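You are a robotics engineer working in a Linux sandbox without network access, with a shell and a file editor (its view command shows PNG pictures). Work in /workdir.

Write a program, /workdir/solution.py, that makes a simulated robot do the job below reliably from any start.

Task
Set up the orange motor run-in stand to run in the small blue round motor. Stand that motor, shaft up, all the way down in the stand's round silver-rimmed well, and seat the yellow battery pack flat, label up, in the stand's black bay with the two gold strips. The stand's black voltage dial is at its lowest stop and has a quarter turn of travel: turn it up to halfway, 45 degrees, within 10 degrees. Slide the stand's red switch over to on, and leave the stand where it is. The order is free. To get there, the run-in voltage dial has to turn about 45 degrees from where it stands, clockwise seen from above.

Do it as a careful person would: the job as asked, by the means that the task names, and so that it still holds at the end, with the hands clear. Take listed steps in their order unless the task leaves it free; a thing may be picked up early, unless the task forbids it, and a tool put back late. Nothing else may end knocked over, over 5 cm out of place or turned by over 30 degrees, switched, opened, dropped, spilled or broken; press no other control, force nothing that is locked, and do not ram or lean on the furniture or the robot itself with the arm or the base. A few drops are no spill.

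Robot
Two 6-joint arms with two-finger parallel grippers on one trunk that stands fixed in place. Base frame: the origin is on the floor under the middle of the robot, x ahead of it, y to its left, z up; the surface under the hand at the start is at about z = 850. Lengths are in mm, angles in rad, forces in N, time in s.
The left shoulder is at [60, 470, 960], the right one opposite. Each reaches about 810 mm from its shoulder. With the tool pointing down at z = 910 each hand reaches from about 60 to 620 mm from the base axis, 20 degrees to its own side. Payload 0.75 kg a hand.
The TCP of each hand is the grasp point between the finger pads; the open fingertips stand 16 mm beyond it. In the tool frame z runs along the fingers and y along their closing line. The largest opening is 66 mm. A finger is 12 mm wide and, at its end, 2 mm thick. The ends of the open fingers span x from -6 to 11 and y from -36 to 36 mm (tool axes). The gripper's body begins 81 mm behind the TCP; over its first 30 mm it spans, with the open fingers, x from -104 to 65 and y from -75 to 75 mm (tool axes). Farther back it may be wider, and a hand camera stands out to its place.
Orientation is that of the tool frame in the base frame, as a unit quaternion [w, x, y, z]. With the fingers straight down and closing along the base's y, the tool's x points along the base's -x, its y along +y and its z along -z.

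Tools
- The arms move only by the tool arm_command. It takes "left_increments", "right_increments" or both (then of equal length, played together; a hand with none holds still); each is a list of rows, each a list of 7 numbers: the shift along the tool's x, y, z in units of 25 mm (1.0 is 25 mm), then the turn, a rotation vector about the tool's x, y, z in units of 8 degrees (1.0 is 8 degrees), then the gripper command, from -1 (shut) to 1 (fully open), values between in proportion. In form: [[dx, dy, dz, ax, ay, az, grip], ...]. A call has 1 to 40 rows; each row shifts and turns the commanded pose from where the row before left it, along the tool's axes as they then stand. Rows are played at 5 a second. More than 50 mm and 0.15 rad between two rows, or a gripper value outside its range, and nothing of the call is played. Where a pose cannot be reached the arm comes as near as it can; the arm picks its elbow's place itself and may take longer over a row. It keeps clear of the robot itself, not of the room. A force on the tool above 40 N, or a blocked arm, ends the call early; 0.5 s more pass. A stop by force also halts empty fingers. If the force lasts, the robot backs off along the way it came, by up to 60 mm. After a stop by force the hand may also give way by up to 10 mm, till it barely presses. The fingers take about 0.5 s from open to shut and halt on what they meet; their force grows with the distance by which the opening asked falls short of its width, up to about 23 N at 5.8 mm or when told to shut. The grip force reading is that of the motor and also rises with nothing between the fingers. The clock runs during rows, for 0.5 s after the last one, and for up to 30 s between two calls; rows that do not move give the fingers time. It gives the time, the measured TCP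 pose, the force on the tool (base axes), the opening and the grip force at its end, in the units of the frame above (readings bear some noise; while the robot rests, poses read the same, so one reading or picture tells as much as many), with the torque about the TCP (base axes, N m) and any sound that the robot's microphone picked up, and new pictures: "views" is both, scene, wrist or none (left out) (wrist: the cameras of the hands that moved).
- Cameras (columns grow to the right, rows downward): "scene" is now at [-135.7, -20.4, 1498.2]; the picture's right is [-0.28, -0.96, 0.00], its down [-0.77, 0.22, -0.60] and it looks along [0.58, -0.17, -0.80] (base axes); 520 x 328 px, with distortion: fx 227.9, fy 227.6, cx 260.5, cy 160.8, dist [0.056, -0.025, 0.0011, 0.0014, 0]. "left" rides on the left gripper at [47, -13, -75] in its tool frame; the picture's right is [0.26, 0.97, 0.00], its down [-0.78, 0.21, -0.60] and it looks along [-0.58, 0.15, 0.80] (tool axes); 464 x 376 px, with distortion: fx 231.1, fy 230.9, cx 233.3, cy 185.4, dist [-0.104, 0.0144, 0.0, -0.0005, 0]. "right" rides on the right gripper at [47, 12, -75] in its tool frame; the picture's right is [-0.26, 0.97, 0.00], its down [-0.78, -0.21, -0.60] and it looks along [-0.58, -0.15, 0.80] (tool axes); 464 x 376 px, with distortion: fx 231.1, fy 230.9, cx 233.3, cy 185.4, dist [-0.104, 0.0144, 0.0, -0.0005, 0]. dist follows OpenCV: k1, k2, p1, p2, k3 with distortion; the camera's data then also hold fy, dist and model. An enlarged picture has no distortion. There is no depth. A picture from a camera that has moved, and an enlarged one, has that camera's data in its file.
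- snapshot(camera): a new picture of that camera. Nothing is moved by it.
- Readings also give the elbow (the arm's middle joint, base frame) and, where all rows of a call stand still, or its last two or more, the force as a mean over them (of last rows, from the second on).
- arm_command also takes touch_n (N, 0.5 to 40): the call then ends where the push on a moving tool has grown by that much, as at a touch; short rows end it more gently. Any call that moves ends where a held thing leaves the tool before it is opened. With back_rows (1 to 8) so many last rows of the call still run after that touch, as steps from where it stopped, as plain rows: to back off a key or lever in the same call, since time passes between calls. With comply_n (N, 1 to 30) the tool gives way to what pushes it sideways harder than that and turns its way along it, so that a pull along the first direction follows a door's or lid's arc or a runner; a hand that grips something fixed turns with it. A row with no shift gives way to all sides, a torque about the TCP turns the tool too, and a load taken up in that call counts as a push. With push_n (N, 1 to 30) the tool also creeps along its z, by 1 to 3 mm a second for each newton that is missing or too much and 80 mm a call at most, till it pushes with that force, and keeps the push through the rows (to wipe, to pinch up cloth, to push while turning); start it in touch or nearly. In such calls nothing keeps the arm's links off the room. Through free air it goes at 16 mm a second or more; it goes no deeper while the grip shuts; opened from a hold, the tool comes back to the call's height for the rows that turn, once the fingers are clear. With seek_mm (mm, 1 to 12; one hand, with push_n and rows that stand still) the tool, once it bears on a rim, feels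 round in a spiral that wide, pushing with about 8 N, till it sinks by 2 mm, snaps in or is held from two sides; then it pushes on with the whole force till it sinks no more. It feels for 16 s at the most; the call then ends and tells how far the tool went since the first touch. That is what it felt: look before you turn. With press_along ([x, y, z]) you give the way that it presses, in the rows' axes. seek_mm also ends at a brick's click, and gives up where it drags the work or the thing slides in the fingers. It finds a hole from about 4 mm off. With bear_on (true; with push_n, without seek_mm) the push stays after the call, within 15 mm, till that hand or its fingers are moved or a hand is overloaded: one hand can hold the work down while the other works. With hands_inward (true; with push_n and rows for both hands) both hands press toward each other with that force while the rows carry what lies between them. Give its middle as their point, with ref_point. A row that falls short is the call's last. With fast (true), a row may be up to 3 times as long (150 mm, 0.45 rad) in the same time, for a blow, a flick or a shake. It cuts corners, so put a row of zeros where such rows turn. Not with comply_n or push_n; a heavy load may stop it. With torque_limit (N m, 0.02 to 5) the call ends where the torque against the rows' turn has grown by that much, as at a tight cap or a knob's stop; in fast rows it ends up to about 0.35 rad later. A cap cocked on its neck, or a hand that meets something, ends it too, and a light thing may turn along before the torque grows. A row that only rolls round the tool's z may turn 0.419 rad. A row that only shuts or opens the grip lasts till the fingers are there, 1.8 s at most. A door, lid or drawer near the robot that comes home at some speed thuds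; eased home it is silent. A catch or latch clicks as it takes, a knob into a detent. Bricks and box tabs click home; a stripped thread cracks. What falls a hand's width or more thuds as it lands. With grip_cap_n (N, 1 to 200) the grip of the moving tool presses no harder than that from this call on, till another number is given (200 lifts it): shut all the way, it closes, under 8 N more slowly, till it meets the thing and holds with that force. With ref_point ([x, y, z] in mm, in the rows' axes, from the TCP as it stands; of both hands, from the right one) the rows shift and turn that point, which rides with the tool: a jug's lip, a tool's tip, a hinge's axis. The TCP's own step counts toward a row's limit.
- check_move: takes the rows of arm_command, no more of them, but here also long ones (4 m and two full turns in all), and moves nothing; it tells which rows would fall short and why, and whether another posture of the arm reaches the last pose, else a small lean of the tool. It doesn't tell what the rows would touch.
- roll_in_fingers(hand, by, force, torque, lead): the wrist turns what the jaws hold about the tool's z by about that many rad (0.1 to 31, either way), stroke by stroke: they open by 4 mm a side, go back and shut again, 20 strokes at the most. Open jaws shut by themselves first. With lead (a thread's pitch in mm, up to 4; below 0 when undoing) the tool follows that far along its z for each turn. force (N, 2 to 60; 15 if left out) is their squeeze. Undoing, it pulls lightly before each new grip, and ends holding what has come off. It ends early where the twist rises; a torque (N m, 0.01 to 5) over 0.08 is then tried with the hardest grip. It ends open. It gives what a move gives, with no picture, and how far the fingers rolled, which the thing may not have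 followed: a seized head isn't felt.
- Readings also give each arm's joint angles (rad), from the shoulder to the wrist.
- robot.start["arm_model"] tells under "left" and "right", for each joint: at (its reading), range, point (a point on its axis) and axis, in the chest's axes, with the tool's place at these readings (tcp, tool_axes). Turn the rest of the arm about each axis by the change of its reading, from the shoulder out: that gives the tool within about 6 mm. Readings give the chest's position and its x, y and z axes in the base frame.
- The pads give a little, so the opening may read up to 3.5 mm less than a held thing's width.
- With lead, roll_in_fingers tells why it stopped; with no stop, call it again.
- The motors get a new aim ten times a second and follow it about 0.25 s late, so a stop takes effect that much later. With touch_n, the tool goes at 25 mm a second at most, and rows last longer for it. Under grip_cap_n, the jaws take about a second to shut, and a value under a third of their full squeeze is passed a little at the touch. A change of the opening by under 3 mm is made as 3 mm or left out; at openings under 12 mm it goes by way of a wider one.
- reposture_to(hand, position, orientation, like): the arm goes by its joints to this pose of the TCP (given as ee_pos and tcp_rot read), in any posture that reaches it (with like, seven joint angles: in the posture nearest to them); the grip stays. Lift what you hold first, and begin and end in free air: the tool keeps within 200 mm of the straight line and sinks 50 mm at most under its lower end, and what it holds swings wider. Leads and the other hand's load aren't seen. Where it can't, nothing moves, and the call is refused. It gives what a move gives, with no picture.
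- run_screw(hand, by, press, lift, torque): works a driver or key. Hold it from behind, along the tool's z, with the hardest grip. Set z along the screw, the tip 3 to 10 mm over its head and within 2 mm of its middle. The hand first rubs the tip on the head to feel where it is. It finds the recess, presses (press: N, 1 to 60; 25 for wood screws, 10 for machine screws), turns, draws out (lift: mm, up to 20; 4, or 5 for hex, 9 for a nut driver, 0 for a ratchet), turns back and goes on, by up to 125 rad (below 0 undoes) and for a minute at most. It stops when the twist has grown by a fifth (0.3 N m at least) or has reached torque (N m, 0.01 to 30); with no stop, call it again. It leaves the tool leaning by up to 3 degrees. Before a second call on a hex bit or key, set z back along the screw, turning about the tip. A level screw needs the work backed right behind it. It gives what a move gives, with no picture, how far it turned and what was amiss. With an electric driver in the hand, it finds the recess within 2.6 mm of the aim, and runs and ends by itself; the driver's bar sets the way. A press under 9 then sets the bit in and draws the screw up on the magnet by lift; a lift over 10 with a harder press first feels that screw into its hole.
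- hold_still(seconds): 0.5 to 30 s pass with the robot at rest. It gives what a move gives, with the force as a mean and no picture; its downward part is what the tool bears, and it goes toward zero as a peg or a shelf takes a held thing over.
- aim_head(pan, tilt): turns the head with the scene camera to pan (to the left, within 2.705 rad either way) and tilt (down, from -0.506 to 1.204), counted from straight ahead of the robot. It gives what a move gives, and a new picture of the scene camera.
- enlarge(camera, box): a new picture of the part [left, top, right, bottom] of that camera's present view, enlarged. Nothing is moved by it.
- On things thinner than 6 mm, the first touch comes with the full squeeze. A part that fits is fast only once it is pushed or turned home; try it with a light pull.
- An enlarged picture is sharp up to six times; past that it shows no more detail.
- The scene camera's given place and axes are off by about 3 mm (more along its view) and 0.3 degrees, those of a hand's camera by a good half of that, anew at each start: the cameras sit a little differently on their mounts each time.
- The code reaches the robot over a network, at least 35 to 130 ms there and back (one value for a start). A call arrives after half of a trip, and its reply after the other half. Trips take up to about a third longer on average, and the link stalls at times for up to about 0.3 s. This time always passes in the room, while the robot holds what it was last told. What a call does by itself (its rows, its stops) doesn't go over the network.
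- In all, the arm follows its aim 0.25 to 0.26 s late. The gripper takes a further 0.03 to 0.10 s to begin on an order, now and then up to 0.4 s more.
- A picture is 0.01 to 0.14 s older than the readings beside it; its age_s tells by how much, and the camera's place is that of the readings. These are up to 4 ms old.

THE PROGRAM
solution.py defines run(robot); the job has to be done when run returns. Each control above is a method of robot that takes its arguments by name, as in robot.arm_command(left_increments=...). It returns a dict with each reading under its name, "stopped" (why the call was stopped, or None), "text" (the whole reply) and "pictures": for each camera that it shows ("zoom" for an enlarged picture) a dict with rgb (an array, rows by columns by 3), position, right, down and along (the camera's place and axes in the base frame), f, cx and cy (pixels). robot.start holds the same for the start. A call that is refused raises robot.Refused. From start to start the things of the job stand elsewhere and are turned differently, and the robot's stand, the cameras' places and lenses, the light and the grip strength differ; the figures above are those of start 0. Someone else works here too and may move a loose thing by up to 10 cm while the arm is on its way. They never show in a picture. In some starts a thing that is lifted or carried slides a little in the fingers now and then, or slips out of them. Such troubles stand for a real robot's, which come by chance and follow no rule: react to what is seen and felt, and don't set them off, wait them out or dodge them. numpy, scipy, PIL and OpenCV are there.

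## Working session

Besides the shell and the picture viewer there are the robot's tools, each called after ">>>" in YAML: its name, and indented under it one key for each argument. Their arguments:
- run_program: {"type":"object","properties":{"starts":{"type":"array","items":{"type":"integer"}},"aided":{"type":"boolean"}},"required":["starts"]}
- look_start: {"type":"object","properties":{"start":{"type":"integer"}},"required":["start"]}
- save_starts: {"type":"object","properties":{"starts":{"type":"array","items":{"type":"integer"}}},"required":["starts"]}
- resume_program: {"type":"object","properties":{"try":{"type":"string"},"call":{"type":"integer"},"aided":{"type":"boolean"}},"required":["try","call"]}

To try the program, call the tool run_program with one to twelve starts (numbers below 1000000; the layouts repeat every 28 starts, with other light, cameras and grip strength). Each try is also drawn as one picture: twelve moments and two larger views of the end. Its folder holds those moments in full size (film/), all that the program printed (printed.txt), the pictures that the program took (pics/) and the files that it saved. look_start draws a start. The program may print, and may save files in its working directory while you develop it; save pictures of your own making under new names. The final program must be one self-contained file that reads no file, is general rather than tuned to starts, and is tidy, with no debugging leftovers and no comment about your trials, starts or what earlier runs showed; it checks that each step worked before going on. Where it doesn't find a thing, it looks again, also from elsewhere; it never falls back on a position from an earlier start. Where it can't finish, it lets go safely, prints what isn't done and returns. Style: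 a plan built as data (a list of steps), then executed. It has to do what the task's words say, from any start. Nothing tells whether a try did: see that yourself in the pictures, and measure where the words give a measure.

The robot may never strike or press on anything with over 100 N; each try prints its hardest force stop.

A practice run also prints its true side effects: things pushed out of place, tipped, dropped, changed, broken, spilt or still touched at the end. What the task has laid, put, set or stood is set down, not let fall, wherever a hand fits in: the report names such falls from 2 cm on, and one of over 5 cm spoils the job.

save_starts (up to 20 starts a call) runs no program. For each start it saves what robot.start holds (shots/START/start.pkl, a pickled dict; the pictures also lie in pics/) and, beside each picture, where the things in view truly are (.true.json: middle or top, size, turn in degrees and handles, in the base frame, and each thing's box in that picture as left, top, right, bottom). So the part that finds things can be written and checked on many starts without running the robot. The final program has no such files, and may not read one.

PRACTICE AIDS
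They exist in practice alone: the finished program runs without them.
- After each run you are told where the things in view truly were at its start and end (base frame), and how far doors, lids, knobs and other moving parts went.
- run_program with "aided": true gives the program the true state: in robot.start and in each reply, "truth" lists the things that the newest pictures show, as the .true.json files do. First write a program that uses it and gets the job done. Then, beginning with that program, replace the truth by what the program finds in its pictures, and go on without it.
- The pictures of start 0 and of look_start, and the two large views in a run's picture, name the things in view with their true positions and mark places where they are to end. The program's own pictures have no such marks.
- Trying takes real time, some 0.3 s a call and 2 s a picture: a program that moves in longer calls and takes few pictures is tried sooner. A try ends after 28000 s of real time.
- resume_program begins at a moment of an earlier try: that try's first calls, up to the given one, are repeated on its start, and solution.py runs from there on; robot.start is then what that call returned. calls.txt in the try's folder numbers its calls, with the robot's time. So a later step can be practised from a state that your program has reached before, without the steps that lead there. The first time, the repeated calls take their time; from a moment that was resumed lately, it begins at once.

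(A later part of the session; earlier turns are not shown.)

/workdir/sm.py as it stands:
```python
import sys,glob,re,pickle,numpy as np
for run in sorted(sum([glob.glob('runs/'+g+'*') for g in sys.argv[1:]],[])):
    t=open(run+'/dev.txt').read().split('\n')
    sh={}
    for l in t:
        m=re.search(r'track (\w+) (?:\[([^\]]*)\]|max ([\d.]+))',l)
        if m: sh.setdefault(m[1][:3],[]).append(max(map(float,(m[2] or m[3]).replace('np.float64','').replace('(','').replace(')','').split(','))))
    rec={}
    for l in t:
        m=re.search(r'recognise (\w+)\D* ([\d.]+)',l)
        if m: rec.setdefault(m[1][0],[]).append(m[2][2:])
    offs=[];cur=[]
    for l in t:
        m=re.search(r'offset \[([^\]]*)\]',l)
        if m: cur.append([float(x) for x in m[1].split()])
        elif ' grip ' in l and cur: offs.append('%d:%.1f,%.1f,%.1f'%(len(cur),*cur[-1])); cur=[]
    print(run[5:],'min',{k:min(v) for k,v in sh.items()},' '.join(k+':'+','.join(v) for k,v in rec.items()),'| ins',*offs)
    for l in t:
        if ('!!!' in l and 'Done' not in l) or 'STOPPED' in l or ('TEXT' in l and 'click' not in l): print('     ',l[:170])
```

```bash
cd /workdir && ls && wc -l src/*.py && cat build.sh && python3 sm.py 013 2>&1 | head -150
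```

```text
ba.py
ba2.py
ba3.py
build.sh
cal.py
cal2.py
dv.py
ed.py
j1.py
j2.py
kin.py
lib.py
mont.py
pics
q1.py
q2.py
q3.py
q4.py
q5.py
q6.py
res.pkl
runs
shots
sm.py
solution.py
src
src_v1
start0
t1.py
t2.py
t3.py
t4.py
t5.py
t6.py
t7.py
t8.py
tab.py
v
vis.py
  298 src/a_vision.py
  226 src/b_models.py
  205 src/c_arm.py
  464 src/d_job.py
   81 src/z_dev.py
 1274 total
cd /workdir
cat src/a_vision.py src/b_models.py src/c_arm.py src/d_job.py > lib.py
if [ "$1" = final ]; then cp lib.py solution.py; else cat lib.py src/z_dev.py > solution.py; fi
python3 -c "import solution"
013_start10 min {'bat': 0.86, 'sta': 0.92, 'mot': 0.85} s:94,88 b:81,92 m:92,83 | ins 7:-0.0,0.3,3.4 7:-0.4,-0.2,-0.1
013_start11 min {'bat': 0.76, 'sta': 0.81, 'mot': 0.87} s:89,79 b:78,84 m:92,98 | ins 6:0.4,-0.2,5.1 7:-0.8,0.7,1.9
013_start12 min {'bat': 0.75, 'sta': 0.94, 'mot': 0.79} s:95,88 b:76,79 m:88,85 | ins 5:0.6,-1.5,6.6 7:-0.1,-0.0,2.7
013_start13 min {'bat': 0.85, 'sta': 0.9, 'mot': 0.84} s:86,81,81 b:80,89 m:93,94,93,95 | ins 6:0.0,-0.3,5.6 12:-1.1,0.2,1.3
      [80] STOPPED stopped in row 6 (right hand): the held thing left the tool; the commanded pose is now the measured one
      [80] !!! Trouble before the motor stands in the well: the right arm was stopped: stopped in row 6 (right hand): the held thing left the tool; the commanded pose is now th
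013_start15 min {'bat': 0.75, 'sta': 0.95, 'mot': 0.81} s:96,87 b:86,74 m:87,84 | ins 6:-0.2,0.3,5.8 8:-0.1,0.3,0.8
013_start6 min {'bat': 0.67, 'sta': 0.92, 'mot': 0.84} s:88,79 b:63,30,29,69 m:91,95 | ins 15:0.2,-0.5,4.3 7:-0.0,0.4,0.9
013_start8 min {'bat': 0.77, 'sta': 0.95, 'mot': 0.86} s:94,86 b:79,78 m:85,86 | ins 6:-0.1,-0.6,5.0 12:0.0,-0.0,0.8
013_start9 min {'bat': 0.72, 'sta': 0.93, 'mot': 0.83} s:94,87 b:88,79 m:88,84 | ins 7:0.4,-1.1,0.2 7:-1.1,-0.1,1.6
```

```bash
cd /workdir && cat src/d_job.py
```

```text
# ---------------------------------------------------------------- choosing how to hold and carry

LEANS = (-40, -35, -20, -10, 0, 10, 20, 25, 30, 35, 40, 50, 55)
RELAY_SPOTS = [(x, -112, 0) for x in (-100, -50, 0, 50, 100)] + [(x, y, 0) for x in (-135, 135) for y in (-55, 10)]
HOVER, CARRY_HEIGHT = 70.0, 95.0

# `grasp` is the tool's pose in the frame of the thing, and `width` that of the thing between the fingers.
Hold = namedtuple("Hold", "cost arm grasp width")
Carry = namedtuple("Carry", "cost hold goal")


class Planner:
    """Weighs tool poses by reach, view and room, given the stand's pose and points on everything in the way."""

    def __init__(self, arms, stand, obstacles):
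        self.arms, self.stand, self.obstacles = arms, stand, obstacles

    def effort(self, arm, tool, opening, shut):
        if abs(tool[2, 1]) > 0.4 or tool[2, 2] > -0.5:
            return np.inf
        cost = ((np.degrees(np.arctan2(-tool[2, 0], -tool[2, 2])) - 18) / 22) ** 4
        cost += max(arm.strain(T) for T in (tool, tool @ shift(z=-HOVER), shift(z=55) @ tool))
        if cost == np.inf:
            return cost
        if STAND.under(self.stand, tool[:3, 3], 10):
            cost += (np.degrees(angle_between(tool[:3, 1], -self.stand[:3, 0])) / 35) ** 2
        room = clearance(tool, opening, shut, self.obstacles)
        return np.inf if room < 2 else cost + (max(12 - room, 0) / 6) ** 2

    def holds(self, thing, T):
        """The ways to take a thing that rests at T, the easiest first. On the stand it may be taken higher up."""
        rest = max(thing.rests, key=lambda rest: round(rest[2, :3] @ T[2, :3], 6))
        x, y, z = apply(rest, thing.grip_point)
        headings = range(0, 360, 90 if not thing.round else 15 if tilt(rest) < 1 else 180)
        holds = []
        for direction, lean, up in product(headings, LEANS, (0, 5) if STAND.under(self.stand, T[:3, 3], 20) else (0,)):
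            grasp = inv(rest) @ shift(x, y, max(z, 12) + up) @ fingers_at(direction, lean)
            width = np.ptp(thing.solid @ grasp[:3, 1])
            holds += [Hold(self.effort(arm, T @ grasp, opening_for(width), width) + (width > 40) + up / 2,
                           arm, grasp, width) for arm in self.arms]
        return sorted((hold for hold in holds if hold.cost < np.inf), key=lambda hold: hold.cost)

    def cheapest(self, holds, goals):
        """The easiest carry with one of the holds to one of the goals, which are pairs of a pose and a cost."""
        best = Carry(np.inf, None, None)
        for hold, (goal, cost) in product(holds, goals):
            if hold.cost + cost < best.cost:
                tool = shift(z=9 * STAND.under(self.stand, goal[:3, 3])) @ goal @ hold.grasp
                total = hold.cost + cost + self.effort(hold.arm, tool, opening_for(hold.width), hold.width)
                if total < best.cost:
                    best = Carry(total, hold, goal)
        return best

    def free_spots(self, more=()):
        spots = [shift(x, y, TABLE) for x, y, _ in [*apply(self.stand, RELAY_SPOTS), *more]]
        return [spot for spot in spots if norm(self.obstacles[:, :2] - spot[:2, 3], axis=1).min() > 42]

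    def next_carry(self, thing, T):
        """Straight to the seat if that is easy, else to a free spot on the table, upright if that can be done."""
        holds, spots = self.holds(thing, T), self.free_spots([T[:3, 3]])
        seats = [(self.stand @ thing.seat @ spin, 0) for spin in thing.spins]
        best = self.cheapest(holds, seats if tilt(T) < 40 else [])
        if best.cost > 7:
            seating = [hold for seat, _ in seats for hold in self.holds(thing, shift(z=9) @ seat)[:4]]
            relays = [(spot @ heading, 5 + self.cheapest(seating, [(spot @ heading, 0)]).cost)
                      for spot in spots for heading in HEADINGS]
            relays.sort(key=lambda relay: relay[1])
            best = min(best, self.cheapest(holds, relays), key=lambda carry: carry.cost)
        if best.cost == np.inf:
            best = self.cheapest(holds, [(spot @ rest, tilt(rest) / 10) for spot in spots[:5] for rest in thing.rests])
        if best.cost == np.inf:
            raise Trouble(f"no hand can take the {thing.name} as it lies")
        return best

    def hold_on_stand(self, point, directions, opening, sweep=0.0):
        """The easiest hold round a point of the stand that can also be turned by `sweep` about it."""
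        holds = []
        for arm, direction, lean in product(self.arms, directions, range(15, 45, 5)):
            grasps = [shift(*point) @ fingers_at(direction + turned, lean) for turned in (0, sweep)]
            cost = sum(self.effort(arm, shift(z=9) @ self.stand @ grasp, opening, opening) for grasp in grasps)
            holds.append(Hold(cost, arm, grasps[0], opening))
        hold = min(holds, key=lambda hold: hold.cost)
        if hold.cost == np.inf:
            raise Trouble("no hand can get at that part of the stand")
        return hold


# ---------------------------------------------------------------- the job

class Job:
    def __init__(self, robot):
        self.robot = robot
        self.head = Camera(robot, "scene")
        self.arms = [Arm(robot, side) for side in ("left", "right")]
        self.stand = None
        self.seated = set()
        self.clutter = []

    # Finding things

    def park(self, but=None):
        for arm in self.arms:
            if arm is not but:
                arm.park()

    def lookouts(self):
        """Yields cameras with a new picture of the table: the head turned a few ways, then each hand."""
        self.park()
        for pan, down in ((0.0, 0.9), (0.4, 0.8), (-0.4, 0.8)):
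            self.head.look(self.robot.aim_head(pan=pan, tilt=down))
            yield self.head
        for arm in self.arms:
            x, y, _ = arm.points[1]
            arm.travel(shift(x + 370, y * 0.25, TABLE + 170) @ fingers_at(-50 * np.sign(y), 25), 170)
            arm.stand = None
            arm.look()
            yield arm
            arm.park()

    def within_reach(self, place):
        return any(place[0] > arm.points[1][0] and norm(place - arm.points[1]) < 760 for arm in self.arms)

    def sighting(self, camera, thing, place, half):
        """The best sighting of a thing in a close-up of a place, on the table or on top of the stand."""
        view = camera.close_up(place, half, thing)
        sightings = [Sighting(0.0, None)]
        for spot, pixels in view.patches(thing.colour, place[2], *thing.patch_area):
            if norm(spot - place) > 0.7 * half:
                continue
            for level in (TABLE, TABLE + STAND.PLATE) if thing is not STAND else (TABLE,):
                spot = view.on_level(pixels.mean(0), level + thing.height / 2)[0]
                raised = level > TABLE
                if thing is STAND or raised == STAND.under(self.stand, spot, 20 if raised else -15):
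                    sightings.append(recognise(view, thing, spot, pixels, level, camera.DOUBT))
        return max(sightings, key=lambda sighting: sighting.score)

    def find_stand(self):
        for camera in self.lookouts():
            patches = camera.view.patches(STAND.colour, TABLE + STAND.PLATE, *STAND.patch_area)
            for place, _ in sorted(patches, key=lambda patch: np.ptp(patch[1], axis=0).max()):
                score, T = self.sighting(camera, STAND, place, 100) if self.within_reach(place) else (0.0, None)
                if score > 0.5:
                    self.stand = camera.stand = T
                    return camera
        raise Trouble("the stand wasn't found")

    def find(self, thing):
        """The pose of a loose thing. Other coloured things near it are noted as clutter."""
        best = Sighting(0.0, None)
        for camera in self.lookouts():
            views = [camera.close_up(self.stand[:3, 3] * [1, 0, 1] + [-20, y, 0], 210) for y in (230, -230)]
            places = [place for view in views
                      for place, _ in view.patches(thing.colour, TABLE + thing.height / 2, *thing.patch_area)]
            places = [place for k, place in enumerate(places)
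                      if self.within_reach(place) and all(norm(place - other) > 20 for other in places[:k])]
            for place in sorted(places, key=lambda place: STAND.under(self.stand, place, 10)):
                best = max(best, self.sighting(camera, thing, place, 60), key=lambda sighting: sighting.score)
                if best.score > 0.78:
                    break
            if best.score > 0.6:
                middle = apply(best.pose, (0, 0, thing.height / 2))
                self.clutter = [point for view in views for _, pixels in view.patches("any", TABLE, 40, np.inf)
                                for point in view.on_level(pixels[::5], TABLE + 10) + (0, 0, 10)
                                if norm(point - middle) > thing.radius + 18 and not STAND.under(self.stand, point, 30)]
                return best.pose
        raise Trouble(f"the {thing.name} wasn't found")

    def planner(self):
        seated = [apply(self.stand @ thing.seat, thing.solid) for thing in self.seated]
        obstacles = np.vstack([apply(self.stand, STAND.surface), *seated, *self.clutter])
        return Planner(self.arms, self.stand, obstacles)

    def see_stand(self, camera, covers=()):
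        """Finds the stand in the camera's latest picture, where `covers` hide some of it."""
        first = camera.stand is None
        guess = self.stand if first else camera.stand
        seated = [apply(guess @ thing.seat, thing.solid) for thing in self.seated]
        camera.view.blind = camera.blind() + seated + list(covers)
        camera.stand = track(camera.view, STAND, guess, (15, 15, 5, 5) if first else (3, 3, 1, 1))
        return camera.stand

    def see(self, camera, thing, guess, loose):
        """A loose thing's pose from a close-up."""
        view = camera.close_up(apply(guess, (0, 0, thing.height / 2)), thing.radius + 18, thing)
        return track(view, thing, guess, loose)

    def see_load(self, arm):
        """Looks at what the hand holds, which may have slid in the fingers; gives its pose."""
        thing, hold = arm.load
        if arm.width < hold.width - 5:
            raise Trouble(f"the {thing.name} has slipped out of the fingers")
        arm.look()
        T = self.see(arm, thing, arm.tool @ inv(hold.grasp), (3, 3, 4, 4))
        arm.load = thing, hold._replace(grasp=inv(T) @ arm.tool)
        return T

    # Moving things

    def hover(self, arm, tool, opening):
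        self.park(but=arm)
        arm.opening = opening
        arm.stand = None
        arm.travel(tool @ shift(z=-HOVER), CARRY_HEIGHT)
        arm.look()

    def close_in(self, arm, grasp, measure, tolerance):
        """Brings the tool to a grasp along its own axis; `measure` gives the frame of the grasp from a new look."""
        target = measure() @ grasp
        for gap in (36, 16, 5, 0):
            for _ in range(3):
                aim = target @ shift(z=-gap)
                arm.move(aim if apart(aim, arm.tool)[1] > 1.5 else pose(arm.tool[:3, :3], aim[:3, 3]), 7)
                arm.look()
                target = measure() @ grasp
                off = (inv(target) @ arm.tool)[:3, 3] + (0, 0, gap)
                miss = max(norm(off[:2]) - gap / 8, abs(off[2]) - gap / 3)
                if miss < tolerance:
                    break
            if miss > tolerance + 3:
                raise Trouble("the hand doesn't settle where it should")

    def approach(self, thing):
        """Brings a hand over a thing; chooses anew while the hand's camera shows it to lie otherwise than thought."""
        T = self.find(thing)
        for _ in range(4):
            carry = self.planner().next_carry(thing, T)
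            arm, expected = carry.hold.arm, T
            self.hover(arm, T @ carry.hold.grasp, opening_for(carry.hold.width))
            if STAND.under(self.stand, T[:3, 3], 10):
                self.see_stand(arm, [apply(T, thing.solid)])
            score, T = self.sighting(arm, thing, apply(T, (0, 0, thing.height / 2)), 70)
            if score < 0.4:
                raise Trouble(f"the {thing.name} is no longer where it was seen")
            T = thing.nearest_alike(self.see(arm, thing, T, (8, 8, 8, 15)), expected)
            distance, angle = apart(T, expected)
            if distance < 25 and angle < 14:
                return T, carry
        raise Trouble(f"it isn't clear how the {thing.name} lies")

    def pick(self, thing, T, hold):
        arm, seen = hold.arm, T

        def measure():
            nonlocal seen
            seen = self.see(arm, thing, seen, (8, 8, 3, 6))
            if apart(seen, T)[1] > 20:
                raise Trouble(f"the {thing.name} no longer lies as it was seen")
            return seen

        self.close_in(arm, hold.grasp, measure, 2.0)
        grasp = inv(seen) @ arm.tool
        arm.grip(0)
        if abs(arm.width - hold.width + 1) > 4:
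            raise Trouble(f"the fingers missed the {thing.name}")
        arm.load = thing, hold._replace(grasp=grasp @ shift(y=apply(inv(grasp), (0, 0, thing.height / 2))[1]))
        arm.move(shift(z=30) @ arm.tool, 6)
        self.see_load(arm)

    def offset(self, arm, goal):
        """The pose of the load in the frame of its goal on the stand."""
        T = self.see_load(arm)
        stand = self.see_stand(arm, [apply(T, arm.load[0].solid)])
        return inv(stand @ goal) @ T

    def steer(self, arm, goal, off, height):
        """Moves the load from an offset to a height over its goal and gives the new offset."""
        thing, hold = arm.load
        straight = apart(off, np.eye(4))[1] < (1.5 if height > thing.seat_depth + 10 else 3.5)
        target = arm.stand @ goal @ pose(off[:3, :3] if straight else None, (0, 0, height)) @ hold.grasp
        if arm.strain(target) == np.inf or target[2, 2] > -0.5:
            raise Trouble(f"the {thing.name} has turned too far in the fingers")
        arm.move(target, 4)
        return self.offset(arm, goal)

    def insert(self, arm, goal):
        """Lowers the load into its seat in short downward strokes, which the arm follows best."""
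        thing, hold = arm.load
        rim = thing.seat_depth
        arm.stand = None
        arm.travel(self.stand @ goal @ shift(z=rim + 40) @ hold.grasp, CARRY_HEIGHT)
        off = self.offset(arm, goal)
        for attempt in range(5):
            off = self.steer(arm, goal, off, rim + 23)
            for gap in (15, 9, 4, 1.5):
                if off[2, 3] > rim + gap + 1.5:
                    off = self.steer(arm, goal, off, rim + gap)
                if rim - 1.5 < off[2, 3] < rim + 6.5 and norm(off[:2, 3]) < thing.play + 0.2 * attempt:
                    off = self.steer(arm, goal, off, rim - 4)
                    break
            if off[2, 3] < rim - 1.5:
                return self.seat(arm, goal, off)
        raise Trouble(f"the {thing.name} doesn't go into its seat")

    def seat(self, arm, goal, off):
        """Lets the load down in its seat as far as the fingertips stay clear of the rim, and lets go."""
        for _ in range(2):
            thing, hold = arm.load
            fingertips = apply(hold.grasp, box(0, 0, 6, 0, 16))[:, 2].min()
            lowest = max(thing.seat_depth + 3 - fingertips, 0)
            if off[2, 3] > lowest + 2:
                off = self.steer(arm, goal, off, lowest)
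        arm.open_up(by=5)
        arm.move(shift(z=6) @ arm.tool, 4)
        self.release(arm)

    def put_down(self, arm, goal):
        arm.travel(shift(z=28) @ goal @ arm.load[1].grasp, CARRY_HEIGHT)
        self.see_load(arm)
        arm.move(shift(z=9) @ goal @ arm.load[1].grasp, 5)
        arm.lower(20)
        self.release(arm)

    def release(self, arm):
        arm.open_up()
        arm.move(arm.tool @ shift(z=-HOVER), 7)

    def let_go(self):
        """After trouble: what is still held is set down on the table, and the hands draw back."""
        for arm in self.arms:
            if arm.load and arm.width > arm.load[1].width - 5:
                planner = self.planner()
                goals = [(shift(z=20) @ spot @ heading, 0) for spot in planner.free_spots() for heading in HEADINGS]
                _, hold, goal = planner.cheapest([arm.load[1]], goals)
                if hold:
                    arm.travel(goal @ hold.grasp, CARRY_HEIGHT)
                arm.lower(arm.tool[2, 3] - TABLE)
            if not arm.parked:
                arm.open_up()
                arm.park()
        self.stand = None

    # The steps; each gives the arm whose camera is left looking at the result

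    def install(self, thing):
        self.seated.discard(thing)
        for _ in range(5):
            T, (_, hold, goal) = self.approach(thing)
            arm = hold.arm
            if arm.stand is None or not thing.is_seated(arm.stand, T):
                self.pick(thing, T, hold)
                if not STAND.under(self.stand, goal[:3, 3]):
                    self.put_down(arm, goal)
                    continue
                self.insert(arm, inv(self.stand) @ goal)
            self.seated.add(thing)
            return arm
        raise Trouble(f"the {thing.name} didn't get to its seat")

    def set_dial(self):
        hold = self.planner().hold_on_stand((*STAND.DIAL, 38.5), range(45, 181, 15), 44, -45)
        arm = hold.arm
        self.hover(arm, self.stand @ hold.grasp, hold.width)
        self.see_stand(arm)
        for _ in range(3):
            way = STAND.HALFWAY - self.pointer(arm)
            if abs(way) < 3:
                break
            grasp = shift(*STAND.DIAL) @ turn("z", -22.5 - way / 2) @ inv(shift(*STAND.DIAL)) @ hold.grasp
            self.close_in(arm, grasp, lambda: self.see_stand(arm), 1.6)
            arm.grip(0, 14)
            if arm.width < 15:
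                raise Trouble("the fingers missed the dial")
            pivot, start = arm.stand @ shift(*STAND.DIAL), arm.tool
            arm.follow(lambda share: pivot @ turn("z", share * way) @ inv(pivot) @ start, 9)
            self.release(arm)
            arm.look()
            self.see_stand(arm)
        return arm

    def switch_on(self):
        """The open fingers are centred just past the on position; as they shut, one of them slides the switch."""
        x, y = STAND.SWITCH
        hold = self.planner().hold_on_stand((x + STAND.TRAVEL, y, 35.5), [90], 36)
        arm = hold.arm
        self.hover(arm, self.stand @ hold.grasp, hold.width)
        self.see_stand(arm)
        for beyond in (1.0, 2.5, 4.0):
            if self.slider(arm) > STAND.TRAVEL - 0.9:
                break
            self.close_in(arm, shift(beyond) @ hold.grasp, lambda: self.see_stand(arm), 1.4)
            arm.grip(0, 14)
            self.release(arm)
            arm.look()
            self.see_stand(arm)
        return arm

    # The checks; each needs the stand's pose from the camera's latest picture

    def pointer(self, camera):
        return STAND.pointer(camera.close_up(apply(camera.stand, (*STAND.DIAL, 42)), 30), camera.stand)

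    def slider(self, camera):
        return STAND.slider(camera.close_up(apply(camera.stand, (*STAND.SWITCH, 30)), 30), camera.stand)

    def is_seated(self, camera, thing):
        return thing.is_seated(camera.stand, self.see(camera, thing, camera.stand @ thing.seat, (1.5, 8, 6, 15)))

    def dial_is_halfway(self, camera):
        return abs(self.pointer(camera) - STAND.HALFWAY) < 7

    def switch_is_on(self, camera):
        return self.slider(camera) > STAND.TRAVEL - 1.5


# ---------------------------------------------------------------- the plan

Step = namedtuple("Step", "goal do check arguments", defaults=((),))

PLAN = [
    Step("the battery pack lies in the bay", Job.install, Job.is_seated, (PACK,)),
    Step("the motor stands in the well", Job.install, Job.is_seated, (MOTOR,)),
    Step("the dial is at halfway", Job.set_dial, Job.dial_is_halfway),
    Step("the switch is on", Job.switch_on, Job.switch_is_on),
]
TRIES = 6


def carry_out(job, step):
    """Does a step and tells whether the hand's camera confirms it; after trouble it lets go and begins anew."""
    for _ in range(TRIES):
        try:
            if job.stand is None:
                job.find_stand()
            arm = step.do(job, *step.arguments)
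            arm.look()
            job.see_stand(arm)
            if step.check(job, arm, *step.arguments):
                return True
            raise Trouble("the check failed")
        except (Trouble, job.robot.Refused) as trouble:
            print(f"Trouble before {step.goal}: {trouble}")
        try:
            job.let_go()
        except (Trouble, job.robot.Refused) as trouble:
            print(f"Trouble in letting go: {trouble}")
    return False


def in_doubt(job):
    """The steps that can't be seen to hold with the hands clear."""
    doubtful, camera = [], None
    for step in PLAN:
        try:
            camera = camera or job.find_stand()
            if not step.check(job, camera, *step.arguments):
                doubtful.append(step)
        except (Trouble, job.robot.Refused):
            doubtful.append(step)
    return doubtful


def run(robot):
    job = Job(robot)
    for step in PLAN:
        carry_out(job, step)
    undone = [step for step in in_doubt(job) if not carry_out(job, step)]
    try:
        job.park()
    except (Trouble, robot.Refused) as trouble:
        print(f"Trouble in drawing back: {trouble}")
    for step in PLAN:
        print(f"{'Not done' if step in undone else 'Done'}: {step.goal}.")
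```

```bash
cd /workdir && cat src/a_vision.py
```

```text
"""Sets up the motor run-in stand: motor in the well, pack in the bay, dial to halfway, switch on.

The head camera finds the things. The hands are then steered by their own cameras: outline models of the
stand, the motor and the pack are laid on each picture, so that the arm's own errors drop out.
Poses are 4 x 4 matrices, lengths are in mm, and angles are in degrees except those of the joints.
"""
from collections import namedtuple
from itertools import product

import cv2
import numpy as np
from scipy.ndimage import map_coordinates, maximum_filter
from scipy.spatial.transform import Rotation

TABLE = 850.0


class Trouble(Exception):
    """A step did not work out; it can be tried again."""


# ---------------------------------------------------------------- geometry

inv = np.linalg.inv
norm = np.linalg.norm


def pose(rotation=None, position=(0, 0, 0)):
    T = np.eye(4)
    T[:3, :3] = np.eye(3) if rotation is None else rotation
    T[:3, 3] = position
    return T


def shift(x=0.0, y=0.0, z=0.0):
    return pose(None, (x, y, z))


def about(axis, radians):
    return cv2.Rodrigues(np.asarray(axis, float) * radians)[0]


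def turn(axis, degrees):
    return pose(about(np.eye(3)["xyz".index(axis)], np.radians(degrees)))


def rotation_vector(matrix):
    return Rotation.from_matrix(matrix[:3, :3]).as_rotvec()


def apply(T, points):
    return np.asarray(points, float) @ T[:3, :3].T + T[:3, 3]


def nudge(T, step):
    return pose(about(step[3:], 1) @ T[:3, :3], T[:3, 3] + step[:3])


def angle_between(u, v):
    return np.arctan2(norm(np.cross(u, v)), u @ v)


def angle_about(axis, u, v):
    return np.arctan2(axis @ np.cross(u, v), u @ v - (axis @ u) * (axis @ v))


def tilt(T):
    return np.degrees(np.arccos(np.clip(T[2, 2], -1, 1)))


def between(A, B, share):
    """The pose that lies a share of the way from A to B."""
    return nudge(A, share * np.r_[B[:3, 3] - A[:3, 3], rotation_vector(B @ inv(A))])


def apart(A, B):
    """The distance and the angle between two poses."""
    return norm(A[:3, 3] - B[:3, 3]), np.degrees(norm(rotation_vector(inv(A) @ B)))


def box(x, y, half_x, half_y, *heights):
    return np.array([(x + i * half_x, y + j * half_y, z) for z in heights for i in (-1, 1) for j in (-1, 1)], float)


def ring(x, y, radius, *heights):
    a = np.linspace(0, 2 * np.pi, 40, endpoint=False)
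    return np.vstack([np.c_[x + radius * np.cos(a), y + radius * np.sin(a), np.full(len(a), z)] for z in heights])


def rounded_box(half_x, half_y, low, high, radius):
    a, e = np.meshgrid(np.radians([0, 30, 60, 90]), np.radians([0, 22, 45, 68, 90]))
    corner = np.c_[half_x - radius + radius * (np.cos(a) * np.cos(e)).ravel(),
                   half_y - radius + radius * (np.sin(a) * np.cos(e)).ravel(),
                   high - radius + radius * np.sin(e).ravel()]
    corner = np.vstack([corner, corner[:4] * [1, 1, 0] + [0, 0, low]])
    return np.vstack([corner * [i, j, 1] for i in (-1, 1) for j in (-1, 1)])


# ---------------------------------------------------------------- pictures

# For each colour: its range of hues, and how strong it has to be as a share of the brightness.
HUES = {"orange": (12, 48, 0.25), "yellow": (30, 82, 0.21), "blue": (205, 250, 0.7), "any": (0, 360, 0.42)}


def white_balance(picture):
    """Gains that make the grey parts of a whole picture grey."""
    rgb = cv2.blur(picture["rgb"], (5, 5)).reshape(-1, 3).astype(np.float32)
    level = rgb.mean(1)
    grey = rgb[(level > 30) & (level < 220) & (np.ptp(rgb, axis=1) < 0.35 * level)]
    if len(grey) < 100:
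        return np.ones(3, np.float32)
    return 1 / np.median(grey / grey.mean(1, keepdims=True), 0)


class View:
    """A picture with its camera. `blind` lists solids that hide what lies behind them."""

    def __init__(self, picture, gains=None, blind=()):
        axes = np.array([picture[k] for k in ("right", "down", "along")]).T
        self.T = pose(Rotation.from_matrix(axes).as_matrix(), picture["position"])
        self.focal = np.array([picture["f"], picture.get("fy", picture["f"])], float)
        self.centre = np.array([picture["cx"], picture["cy"]], float)
        self.dist = np.array(picture.get("dist", np.zeros(5)), float)
        self.size = np.array(picture["rgb"].shape[1::-1])
        self.gains = white_balance(picture) if gains is None else gains
        self.blind = list(blind)
        self.rgb = cv2.GaussianBlur(picture["rgb"].astype(np.float32), (0, 0), 0.7) * self.gains
        r, g, b = np.moveaxis(self.rgb, 2, 0)
        light = (r + g + b) / 3
        self.channel = {"orange": r - b, "yellow": g - b - 0.85 * (r - g), "blue": 2 * b - r - g, "red": r - g,
                        "any": np.ptp(self.rgb, axis=2), "light": light, "log light": 30 * np.log(light + 8)}
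        self.channel["yellow per light"] = 100 * self.channel["yellow"] / (light + 25)

    def eye(self, T):
        """The camera's place in the frame T."""
        return apply(inv(T), self.T[:3, 3])

    def flat(self, points):
        local = (np.asarray(points, float) - self.T[:3, 3]) @ self.T[:3, :3]
        return local[..., :2] / np.maximum(local[..., 2:], 1.0)

    def project(self, points):
        flat = self.flat(points)
        x, y = flat[..., 0], flat[..., 1]
        k1, k2, p1, p2, k3 = self.dist
        rr = np.minimum(x * x + y * y, 3.0)
        gain = 1 + rr * (k1 + rr * (k2 + rr * k3))
        bent = np.stack([x * gain + 2 * p1 * x * y + p2 * (rr + 2 * x * x),
                         y * gain + 2 * p2 * x * y + p1 * (rr + 2 * y * y)], -1)
        return bent * self.focal + self.centre

    def on_level(self, pixels, height):
        """Where the rays through the pixels meet a level plane."""
        flat = (np.asarray(pixels, float).reshape(-1, 1, 2) - self.centre) / self.focal
        flat = cv2.undistortPoints(flat, np.eye(3), self.dist)[:, 0]
        rays = np.c_[flat, np.ones(len(flat))] @ self.T[:3, :3].T
        return self.T[:3, 3] + rays * (height - self.T[2, 3]) / np.minimum(rays[:, 2:], -0.02)

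    def scale(self, point):
        """Pixels per mm at a point."""
        return self.focal[0] / norm(point - self.T[:3, 3])

    def sample(self, name, pixels):
        return map_coordinates(self.channel[name], [pixels[..., 1], pixels[..., 0]], order=1, mode="nearest")

    def shows(self, pixels, margin=3):
        return ((pixels >= margin) & (pixels <= self.size - 1 - margin)).all(-1)

    def outline(self, solid):
        """Those of a convex solid's points that make up its outline, in order."""
        return solid[cv2.convexHull(self.flat(solid).astype(np.float32) * 1000, returnPoints=False)[:, 0]]

    def depth_inside(self, solid, points):
        """How many pixels inside a solid's outline the points appear (negative: outside)."""
        corners = self.flat(self.outline(solid))
        sides = np.roll(corners, -1, 0) - corners
        inward = np.c_[-sides[:, 1], sides[:, 0]] / (norm(sides, axis=1)[:, None] + 1e-12)
        return (self.flat(points) @ inward.T - (corners * inward).sum(1)).min(1) * self.focal[0]

    def paint(self, solid, without=()):
        """The mask of a solid's outline, less those of others."""
        mask = np.zeros(self.size[::-1], np.uint8)
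        for part, value in [(solid, 1)] + [(part, 0) for part in without]:
            corners = np.clip(self.project(self.outline(part)), -3000, 3000)
            cv2.fillPoly(mask, [np.round(corners * 8).astype(np.int32)], value, shift=3)
        return mask > 0

    def mask(self, colour):
        low, high, strength = HUES[colour]
        hue, _, value = np.moveaxis(cv2.cvtColor(self.rgb, cv2.COLOR_RGB2HSV), 2, 0)
        return (hue >= low) & (hue <= high) & (self.channel[colour] > strength * np.maximum(value, 50))

    def patches(self, colour, height, smallest, largest, gap=2.5):
        """Patches of a colour, each as its place on a level plane and its pixels; areas are in square mm."""
        mask = self.mask(colour).astype(np.uint8)
        middle = self.on_level(self.size / 2, height)[0]
        reach = int(np.clip(round(gap * self.scale(middle)), 1, 8))
        count, labels = cv2.connectedComponents(cv2.dilate(mask, np.ones((reach + 1, reach + 1), np.uint8)))
        labels *= mask
        found = []
        for label in np.nonzero(np.bincount(labels.ravel(), minlength=count)[1:] >= 6)[0] + 1:
            pixels = np.argwhere(labels == label)[:, ::-1]
            place = self.on_level(pixels.mean(0), height)[0]
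            if smallest <= len(pixels) / self.scale(place) ** 2 <= largest:
                found.append((place, pixels))
        return found


# The outline of a convex solid that has more (sign 1) or less (sign -1) of a colour than what is round it.
Edge = namedtuple("Edge", "solid colour sign within hidden_by weight", defaults=((), (), 1.0))


def edge_points(view, T, edge, spacing=4.0):
    """Points along the visible part of an outline, with their pixels and outward normals."""
    corners = view.outline(apply(T, edge.solid))
    closed = np.vstack([corners, corners[:1]])
    run = np.r_[0, np.cumsum(norm(np.diff(view.flat(closed), axis=0), axis=1))] * view.focal[0]
    count = int(np.clip(run[-1] / spacing, 12, 300))
    at = (np.arange(count) + 0.4) * run[-1] / count
    k = np.clip(np.searchsorted(run, at) - 1, 0, len(corners) - 1)
    side = closed[k + 1] - closed[k]
    points = closed[k] + side * ((at - run[k]) / (run[k + 1] - run[k] + 1e-9))[:, None]
    pixels = view.project(points)
    along = view.project(points + side * 0.01) - pixels
    along /= norm(along, axis=1)[:, None] + 1e-12
    keep = view.shows(pixels) & (np.abs(view.flat(points)).max(1) < 1.5)
    for solid in edge.within:
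        keep &= view.depth_inside(apply(T, solid), points) > 1.5
    for solid in [apply(T, solid) for solid in edge.hidden_by] + view.blind:
        keep &= view.depth_inside(solid, points) < -2.5
    return points[keep], pixels[keep], np.c_[along[:, 1], -along[:, 0]][keep]


def find_edges(view, T, edges, reach):
    """Searches across the outlines; gives their points, where these were found, normals, strengths and weights."""
    steps = np.arange(-reach - 1.5, reach + 1.6, 0.5)
    offsets = steps[2:-2]
    found = []
    for edge in edges:
        points, pixels, normals = edge_points(view, T, edge)
        lines = pixels[:, None] + steps[None, :, None] * normals[:, None]
        aside = np.c_[-normals[:, 1], normals[:, 0]][:, None]
        profile = sum(view.sample(edge.colour, lines + k * aside) for k in (-1, 0, 1)) / 3
        drop = edge.sign * (profile[:, :-4] - profile[:, 4:])
        best = np.argmax(drop[:, 1:-1] * np.exp(-0.5 * (offsets[1:-1] / (reach + 1)) ** 2), 1) + 1
        rows = np.arange(len(points))
        for _ in range(2):
            best = np.clip(best + np.argmax([drop[rows, best + k] for k in (-1, 0, 1)], 0) - 1, 1, len(offsets) - 2)
        a, b, c = (drop[rows, best + k] for k in (-1, 0, 1))
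        offset = offsets[best] + 0.25 * np.clip((a - c) / np.minimum(a - 2 * b + c, -1e-6), -2, 2)
        strength = np.clip((b - 5) / 15, 0, 1) * (b >= np.maximum(a, c))
        found.append((points, pixels + offset[:, None] * normals, normals, strength, np.full(len(b), edge.weight)))
    return [np.concatenate(column) for column in zip(*found)]


def fit(view, guess, edges, reaches, loose, start=None):
    """Lays a model's outlines on a picture; gives its pose and the share of the outlines that agree.

    `reaches` are the search widths (pixels) of the passes, `loose` is how far the guess may be off:
    sideways and in height (mm), in tilt and in heading (degrees).
    """
    T = guess if start is None else start
    prior = 1 / np.square(np.r_[loose[0], loose[0], loose[1], np.radians([loose[2], loose[2], loose[3]])])
    probes = np.diag([0.1] * 3 + [1e-3] * 3)
    for reach in reaches:
        points, pixels, normals, strength, weight = find_edges(view, T, edges, reach)
        if len(points) < 15:
            return T, 0.0
        local = apply(inv(T), points)

        def miss(P):
            return ((view.project(apply(P, local)) - pixels) * normals).sum(1)

        for narrowing in (1.0, 0.5, 0.3):
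            error = miss(T)
            slope = np.stack([(miss(nudge(T, d)) - error) / d.sum() for d in probes], 1)
            w = weight * strength / (1 + (error / (narrowing * reach)) ** 2) ** 2
            off = np.r_[T[:3, 3] - guess[:3, 3], rotation_vector(T @ inv(guess))]
            T = nudge(T, -np.linalg.solve(slope.T @ (slope * w[:, None]) + np.diag(prior),
                                          slope.T @ (w * error) + prior * off))
    return T, float(np.average((np.abs(miss(T)) < 1.5) * np.minimum(3 * strength, 1), weights=weight))


def swung(view, guess, edges, most=6.0):
    """The poses, as if the camera had swung by `most` degrees at most, in which the outlines meet the most edges."""
    steps = np.arange(-1, 1.001, 3 / (np.radians(most) * view.focal[0]))
    grid = np.stack(np.meshgrid(steps, steps, [-0.6, 0, 0.6]), -1) * np.radians(most)
    swings = Rotation.from_rotvec(grid.reshape(-1, 3) @ view.T[:3, :3].T).as_matrix()
    eye, score = view.T[:3, 3], np.zeros(len(swings))
    for edge in edges:
        points, _, normals = edge_points(view, guess, edge, 8.0)
        pixels = view.project((points - eye) @ swings.transpose(0, 2, 1) + eye)
        x, y = np.moveaxis(np.clip(np.round(pixels), 0, view.size - 1).astype(int), -1, 0)
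        down, right = np.gradient(cv2.GaussianBlur(view.channel[edge.colour], (0, 0), 2.5))
        drop = -edge.sign * (right[y, x] * normals[:, 0] + down[y, x] * normals[:, 1])
        score += edge.weight * np.tanh(drop / 4).sum(1)
    peaks = np.nonzero(score == maximum_filter(score.reshape(grid.shape[:3]), 5).ravel())[0]
    return [pose(swings[k], eye - swings[k] @ eye) @ guess for k in peaks[np.argsort(-score[peaks])[:3]]]
```

```bash
cd /workdir && cat src/b_models.py
```

```text
# ---------------------------------------------------------------- the things

HEADINGS = [turn("z", a) for a in range(0, 360, 15)]


class Thing:
    """A model of something to be seen.

    `rests` are the poses in which it can lie on a level support, and `patch_area` bounds the patch of its colour.
    `coloured(eye)` gives the solid that shows that colour and those that cover some of it, `edges(eye)` its outlines.
    """

    def closely(self, view, guess, T, loose):
        """A fit from a pose T that is nearly right."""
        return fit(view, guess, self.edges(view.eye(guess)), (6, 4, 3, 2), loose, T)


class Part(Thing):
    """A loose thing that has a seat on the stand.

    It goes in at `seat` turned by any of `spins`, with `play` mm to spare; `seat_rim` is `seat_depth` above that.
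    """

    def nearest_alike(self, T, other):
        """Of the poses that look the same as T, the nearest to another."""
        return min((T @ spin for spin in self.spins), key=lambda alike: apart(alike, other)[1])

    def is_seated(self, stand, T):
        off = self.nearest_alike(inv(stand @ self.seat) @ T, np.eye(4))
        return norm(off[:2, 3]) < 4 and abs(off[2, 3]) < 3.5 and tilt(off) < 7 and apart(off, np.eye(4))[1] < 16


class Stand(Thing):
    """Origin: under its middle. x is to the right and y away from someone who reads its lettering."""
    name, colour, height = "stand", "orange", 26.0
    patch_area = (6000, 32000)
    rests = [turn("z", a) for a in range(0, 360, 10)]
    PLATE, DIAL, HALFWAY, SWITCH, TRAVEL = 26.0, (4.0, -26.0), 90.0, (-47.0, -28.6), 8.0
    body = rounded_box(75, 54.9, 6.7, PLATE, 4.1)
    display = box(0, 22, 25.85, 13.8, 25.6, 26)
    bay = rounded_box(19.75, 28.75, PLATE, 36.8, 1) + [-50, 14, 0]
    mouth = box(-50, 14, 17, 26, 36.8)
    well = ring(48, 20, 17, PLATE, 41.6)
    dial = ring(*DIAL, 10.8, PLATE, 42.1)
    slot = box(-43, SWITCH[1], 8.95, 4.5, PLATE)
    knob = rounded_box(3.9, 3.7, PLATE, 34, 0.8) + [*SWITCH, 0]
    knob_way = np.vstack([knob, knob + [TRAVEL, 0, 0]])
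    surface = np.vstack([[(x, y, 26) for x in range(-75, 76, 5) for y in range(-55, 56, 5)], well[40:], dial[40:],
                         [(x, y, 37) for x in (-70, -50, -30) for y in range(-15, 44, 4)]])

    def under(self, T, point, margin=0.0):
        """Whether the stand at T is under a point."""
        return bool((np.abs(apply(inv(T), point)[:2]) < np.array([75, 55]) + margin).all())

    def coloured(self, eye):
        return self.body, [self.display, self.bay, self.dial, self.well[40:]]

    def edges(self, eye):
        tall = [self.bay, self.well, self.dial]
        return [Edge(self.body, "orange", 1, (), tall + [self.knob_way]),
                Edge(self.display, "orange", -1, [self.body], tall),
                Edge(self.bay, "orange", -1, [self.body], [self.display, self.dial, self.knob_way, self.slot]),
                Edge(self.dial, "orange", -1, [self.body], [self.display, self.bay, self.well]),
                Edge(self.well[40:], "orange", -1, [self.body], [self.display, self.dial]),
                Edge(ring(*self.DIAL, 6.7, 42.1), "light", 1),
                Edge(box(-57, 14, 2.1, 20.1, 27.6), "orange", 1, [self.mouth]),
                Edge(box(-43, 14, 2.1, 20.1, 27.6), "orange", 1, [self.mouth])]

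    def pointer(self, view, T):
        """The direction of the dial's white pointer, anticlockwise from the stand's x."""
        angles = np.arange(0.0, 360.0, 1.0)
        rays = np.c_[np.cos(np.radians(angles)), np.sin(np.radians(angles)), np.zeros(len(angles))]
        light = sum(view.sample("light", view.project(apply(T, rays * radius + [*self.DIAL, 42.3])))
                    for radius in (8.0, 8.6, 9.2)) / 3
        light -= np.median(light)
        if light.max() < 15:
            raise Trouble("the dial's pointer can't be seen")
        near = np.argmax(light) + np.arange(-10, 11)
        return float(np.average(near, weights=np.maximum(light[near % 360] - light.max() / 2, 0)))

    def slider(self, view, T):
        """How far the red switch stands from off."""
        places = np.arange(-2.0, self.TRAVEL + 2.1, 0.2)
        contrast = []
        for place in places:
            _, pixels, normals = edge_points(view, T @ shift(place), Edge(self.knob, "red", 1), 2.0)
            drop = view.sample("red", pixels - 1.5 * normals) - view.sample("red", pixels + 1.5 * normals)
            contrast.append(drop.mean() if len(drop) > 8 else 0.0)
        if max(contrast) < 15:
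            raise Trouble("the switch can't be seen")
        return float(places[np.argmax(contrast)])


class Motor(Part):
    """Origin: under its middle, with z along the shaft and x towards a screw hole.

    It makes contact only with its screw holes in line with the two gold pads in the well.
    """
    name, colour, round = "motor", "blue", True
    seat, seat_depth, seat_rim = shift(48, 20, Stand.PLATE), 16.0, ring(48, 20, 14.2, 42)[::4]
    height, radius, grip_point = 31.2, 12.2, (0, 0, 25.5)
    spins, play = [np.eye(4), turn("z", 180)], 0.9
    patch_area = (40, 620)
    solid = ring(0, 0, radius, 0, height)
    sleeve = ring(0, 0, 12.5, 8.2, 26.15)
    head = ring(0, 0, 12.5, 26.15, height)
    foot = ring(0, 0, 12.5, 0, 8.2)
    holes = [ring(8.5, 0, 1.2, height), ring(-8.5, 0, 1.2, height),
             ring(0, 7.66, 1.8, height + 0.15), ring(0, -7.66, 1.8, height + 0.15)]
    shaft = np.vstack([ring(0, 0, 3.2, height, 33.2), ring(0, 0, 1.2, 43)])
    rests = [np.eye(4)] + [turn("z", a) @ shift(-15, 0, 12.2) @ turn("y", 90) for a in range(0, 360, 20)]

    def coloured(self, eye):
        return self.sleeve, [self.head] if eye[2] > 26 else [self.foot] if eye[2] < 8 else []

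    def edges(self, eye):
        sleeve, covers = self.coloured(eye)
        return [Edge(sleeve, "blue", 1, (), covers, 0.3)] + [Edge(cover, "blue", -1, [sleeve]) for cover in covers]

    def closely(self, view, guess, T, loose):
        """Where it stands with its top in view, its screw holes and vents tell how the motor is spun."""
        eye = view.eye(guess)
        if tilt(guess) > 45 or eye[2] < self.height + 0.2 * norm(eye):
            return super().closely(view, guess, T, loose)
        edges = self.edges(eye) + [Edge(hole, "light", -1, (), [self.shaft]) for hole in self.holes]
        edges.append(Edge(ring(0, 0, 11.32, self.height), "light", 1, (), [self.shaft], 0.3))
        angles = np.arange(0, 90, 2)
        holes = np.array([hole.mean(0) for hole in self.holes])
        light = view.sample("light", view.project([apply(T @ turn("z", a), holes) for a in angles]))
        darkest = angles[np.argmin(light.sum(1))]
        spins = [turn("z", darkest), turn("z", darkest - 90)]
        return max((fit(view, guess @ spin, edges, (8, 5, 3, 2), (*loose[:3], 20), T @ spin)
                    for spin in spins if apart(T @ spin, guess)[1] < 25 + 5 * loose[3]),
                   key=lambda found: found[1], default=(T, 0.0))


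class Pack(Part):
    """Origin: under its middle, with z out of the label and y towards the terminal end."""
    name, colour, round = "battery pack", "yellow", False
    seat, seat_depth, seat_rim = shift(-50, 14, 28), 9.0, Stand.mouth[[0, 2, 3, 1]]
    height, radius, grip_point = 17.0, 28.0, (0, 0, 14.5)
    spins, play = [np.eye(4)], 1.3
    patch_area = (200, 2200)
    solid = rounded_box(15, 24.05, 0.4, height, 1.45)
    label = box(0, -6.58, 13.25, 15.58, height)
    end = np.array([(x, 24.1, z) for x in (-13.5, 13.5) for z in (1.5, 15)])
    rests = [heading @ rest for heading in HEADINGS for rest in (
        np.eye(4), shift(z=17) @ turn("y", 180),
        shift(-8.5, 0, 15) @ turn("y", 90), shift(8.5, 0, 15) @ turn("y", -90),
        shift(0, 8.5, 24) @ turn("x", 90), shift(0, -8.5, 24) @ turn("x", -90))]

    def coloured(self, eye):
        ends = [self.end * [1, np.sign(eye[1]), 1]] * int(abs(eye[1]) > 25)
        return self.solid, ends + [self.label] * int(eye[2] > self.height + 5)

    def edges(self, eye):
        solid, covers = self.coloured(eye)
        return [Edge(solid, "yellow per light", 1)] + [
            Edge(cover, "yellow per light" if cover is self.label else "log light", -1) for cover in covers]


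STAND, MOTOR, PACK = Stand(), Motor(), Pack()

Sighting = namedtuple("Sighting", "score pose")


def painted(view, thing, T):
    solid, covers = thing.coloured(view.eye(T))
    return view.paint(apply(T, solid), [apply(T, cover) for cover in covers] + view.blind)


def overlap(a, b):
    return (a & b).sum() / max((a | b).sum(), 1)


def patch_mask(view, pixels):
    mask = np.zeros(view.size[::-1], bool)
    mask[pixels[:, 1], pixels[:, 0]] = True
    return mask


def laid_on(view, thing, T, pixels):
    """T, shifted level so that the thing's coloured part is centred on the pixels."""
    for _ in range(2):
        middle = apply(T, (0, 0, thing.height / 2))
        shown = np.argwhere(painted(view, thing, T))[:, ::-1]
        whole = len(shown) and view.shows(shown, 1).all()
        here, there = view.on_level([shown.mean(0) if whole else view.project(middle), pixels.mean(0)], middle[2])
        T = shift(*(there - here)) @ T
    return T


def recognise(view, thing, place, pixels, level, loose):
    """The resting pose of the thing on a level that best explains a patch of its colour, and how well it does."""
    patch = patch_mask(view, pixels)
    poses = [laid_on(view, thing, shift(*place[:2], level) @ rest, pixels) for rest in thing.rests]
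    poses.sort(key=lambda T: -overlap(painted(view, thing, T), patch))
    upright = [T for T in poses if tilt(T) < 1]
    sightings = []
    for guess in poses[:4] + upright[:2]:
        T, _ = fit(view, guess, thing.edges(view.eye(guess)), (10, 6), loose)
        T, share = thing.closely(view, guess, T, loose)
        sightings.append(Sighting((2 * share + overlap(painted(view, thing, T), patch)) / 3, T))
    return max(sightings, key=lambda sighting: sighting.score)


def track(view, thing, guess, loose):
    """The pose of a thing near a guess. Where the outlines agree poorly, the fit begins anew from round about."""
    best, best_share = thing.closely(view, guess, guess, loose)
    edges = thing.edges(view.eye(guess))
    for start in swung(view, guess, edges) if best_share < 0.8 else []:
        T, share = thing.closely(view, guess, fit(view, guess, edges, (12, 8), loose, start)[0], loose)
        if share > best_share + 0.02:
            best, best_share = T, share
    if best_share < 0.4:
        raise Trouble(f"the {thing.name} isn't seen where it was expected")
    return best


def near_walls(view, rim):
    """Those walls under a seat's rim that hide the lower part of what stands in the seat."""
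    sides = zip(rim, np.roll(rim, -1, 0))
    return [np.array([a, b, a - (0, 0, 16), b - (0, 0, 16)]) for a, b in sides
            if np.cross(b - a, view.T[:3, 3] - a)[2] < 0]
```

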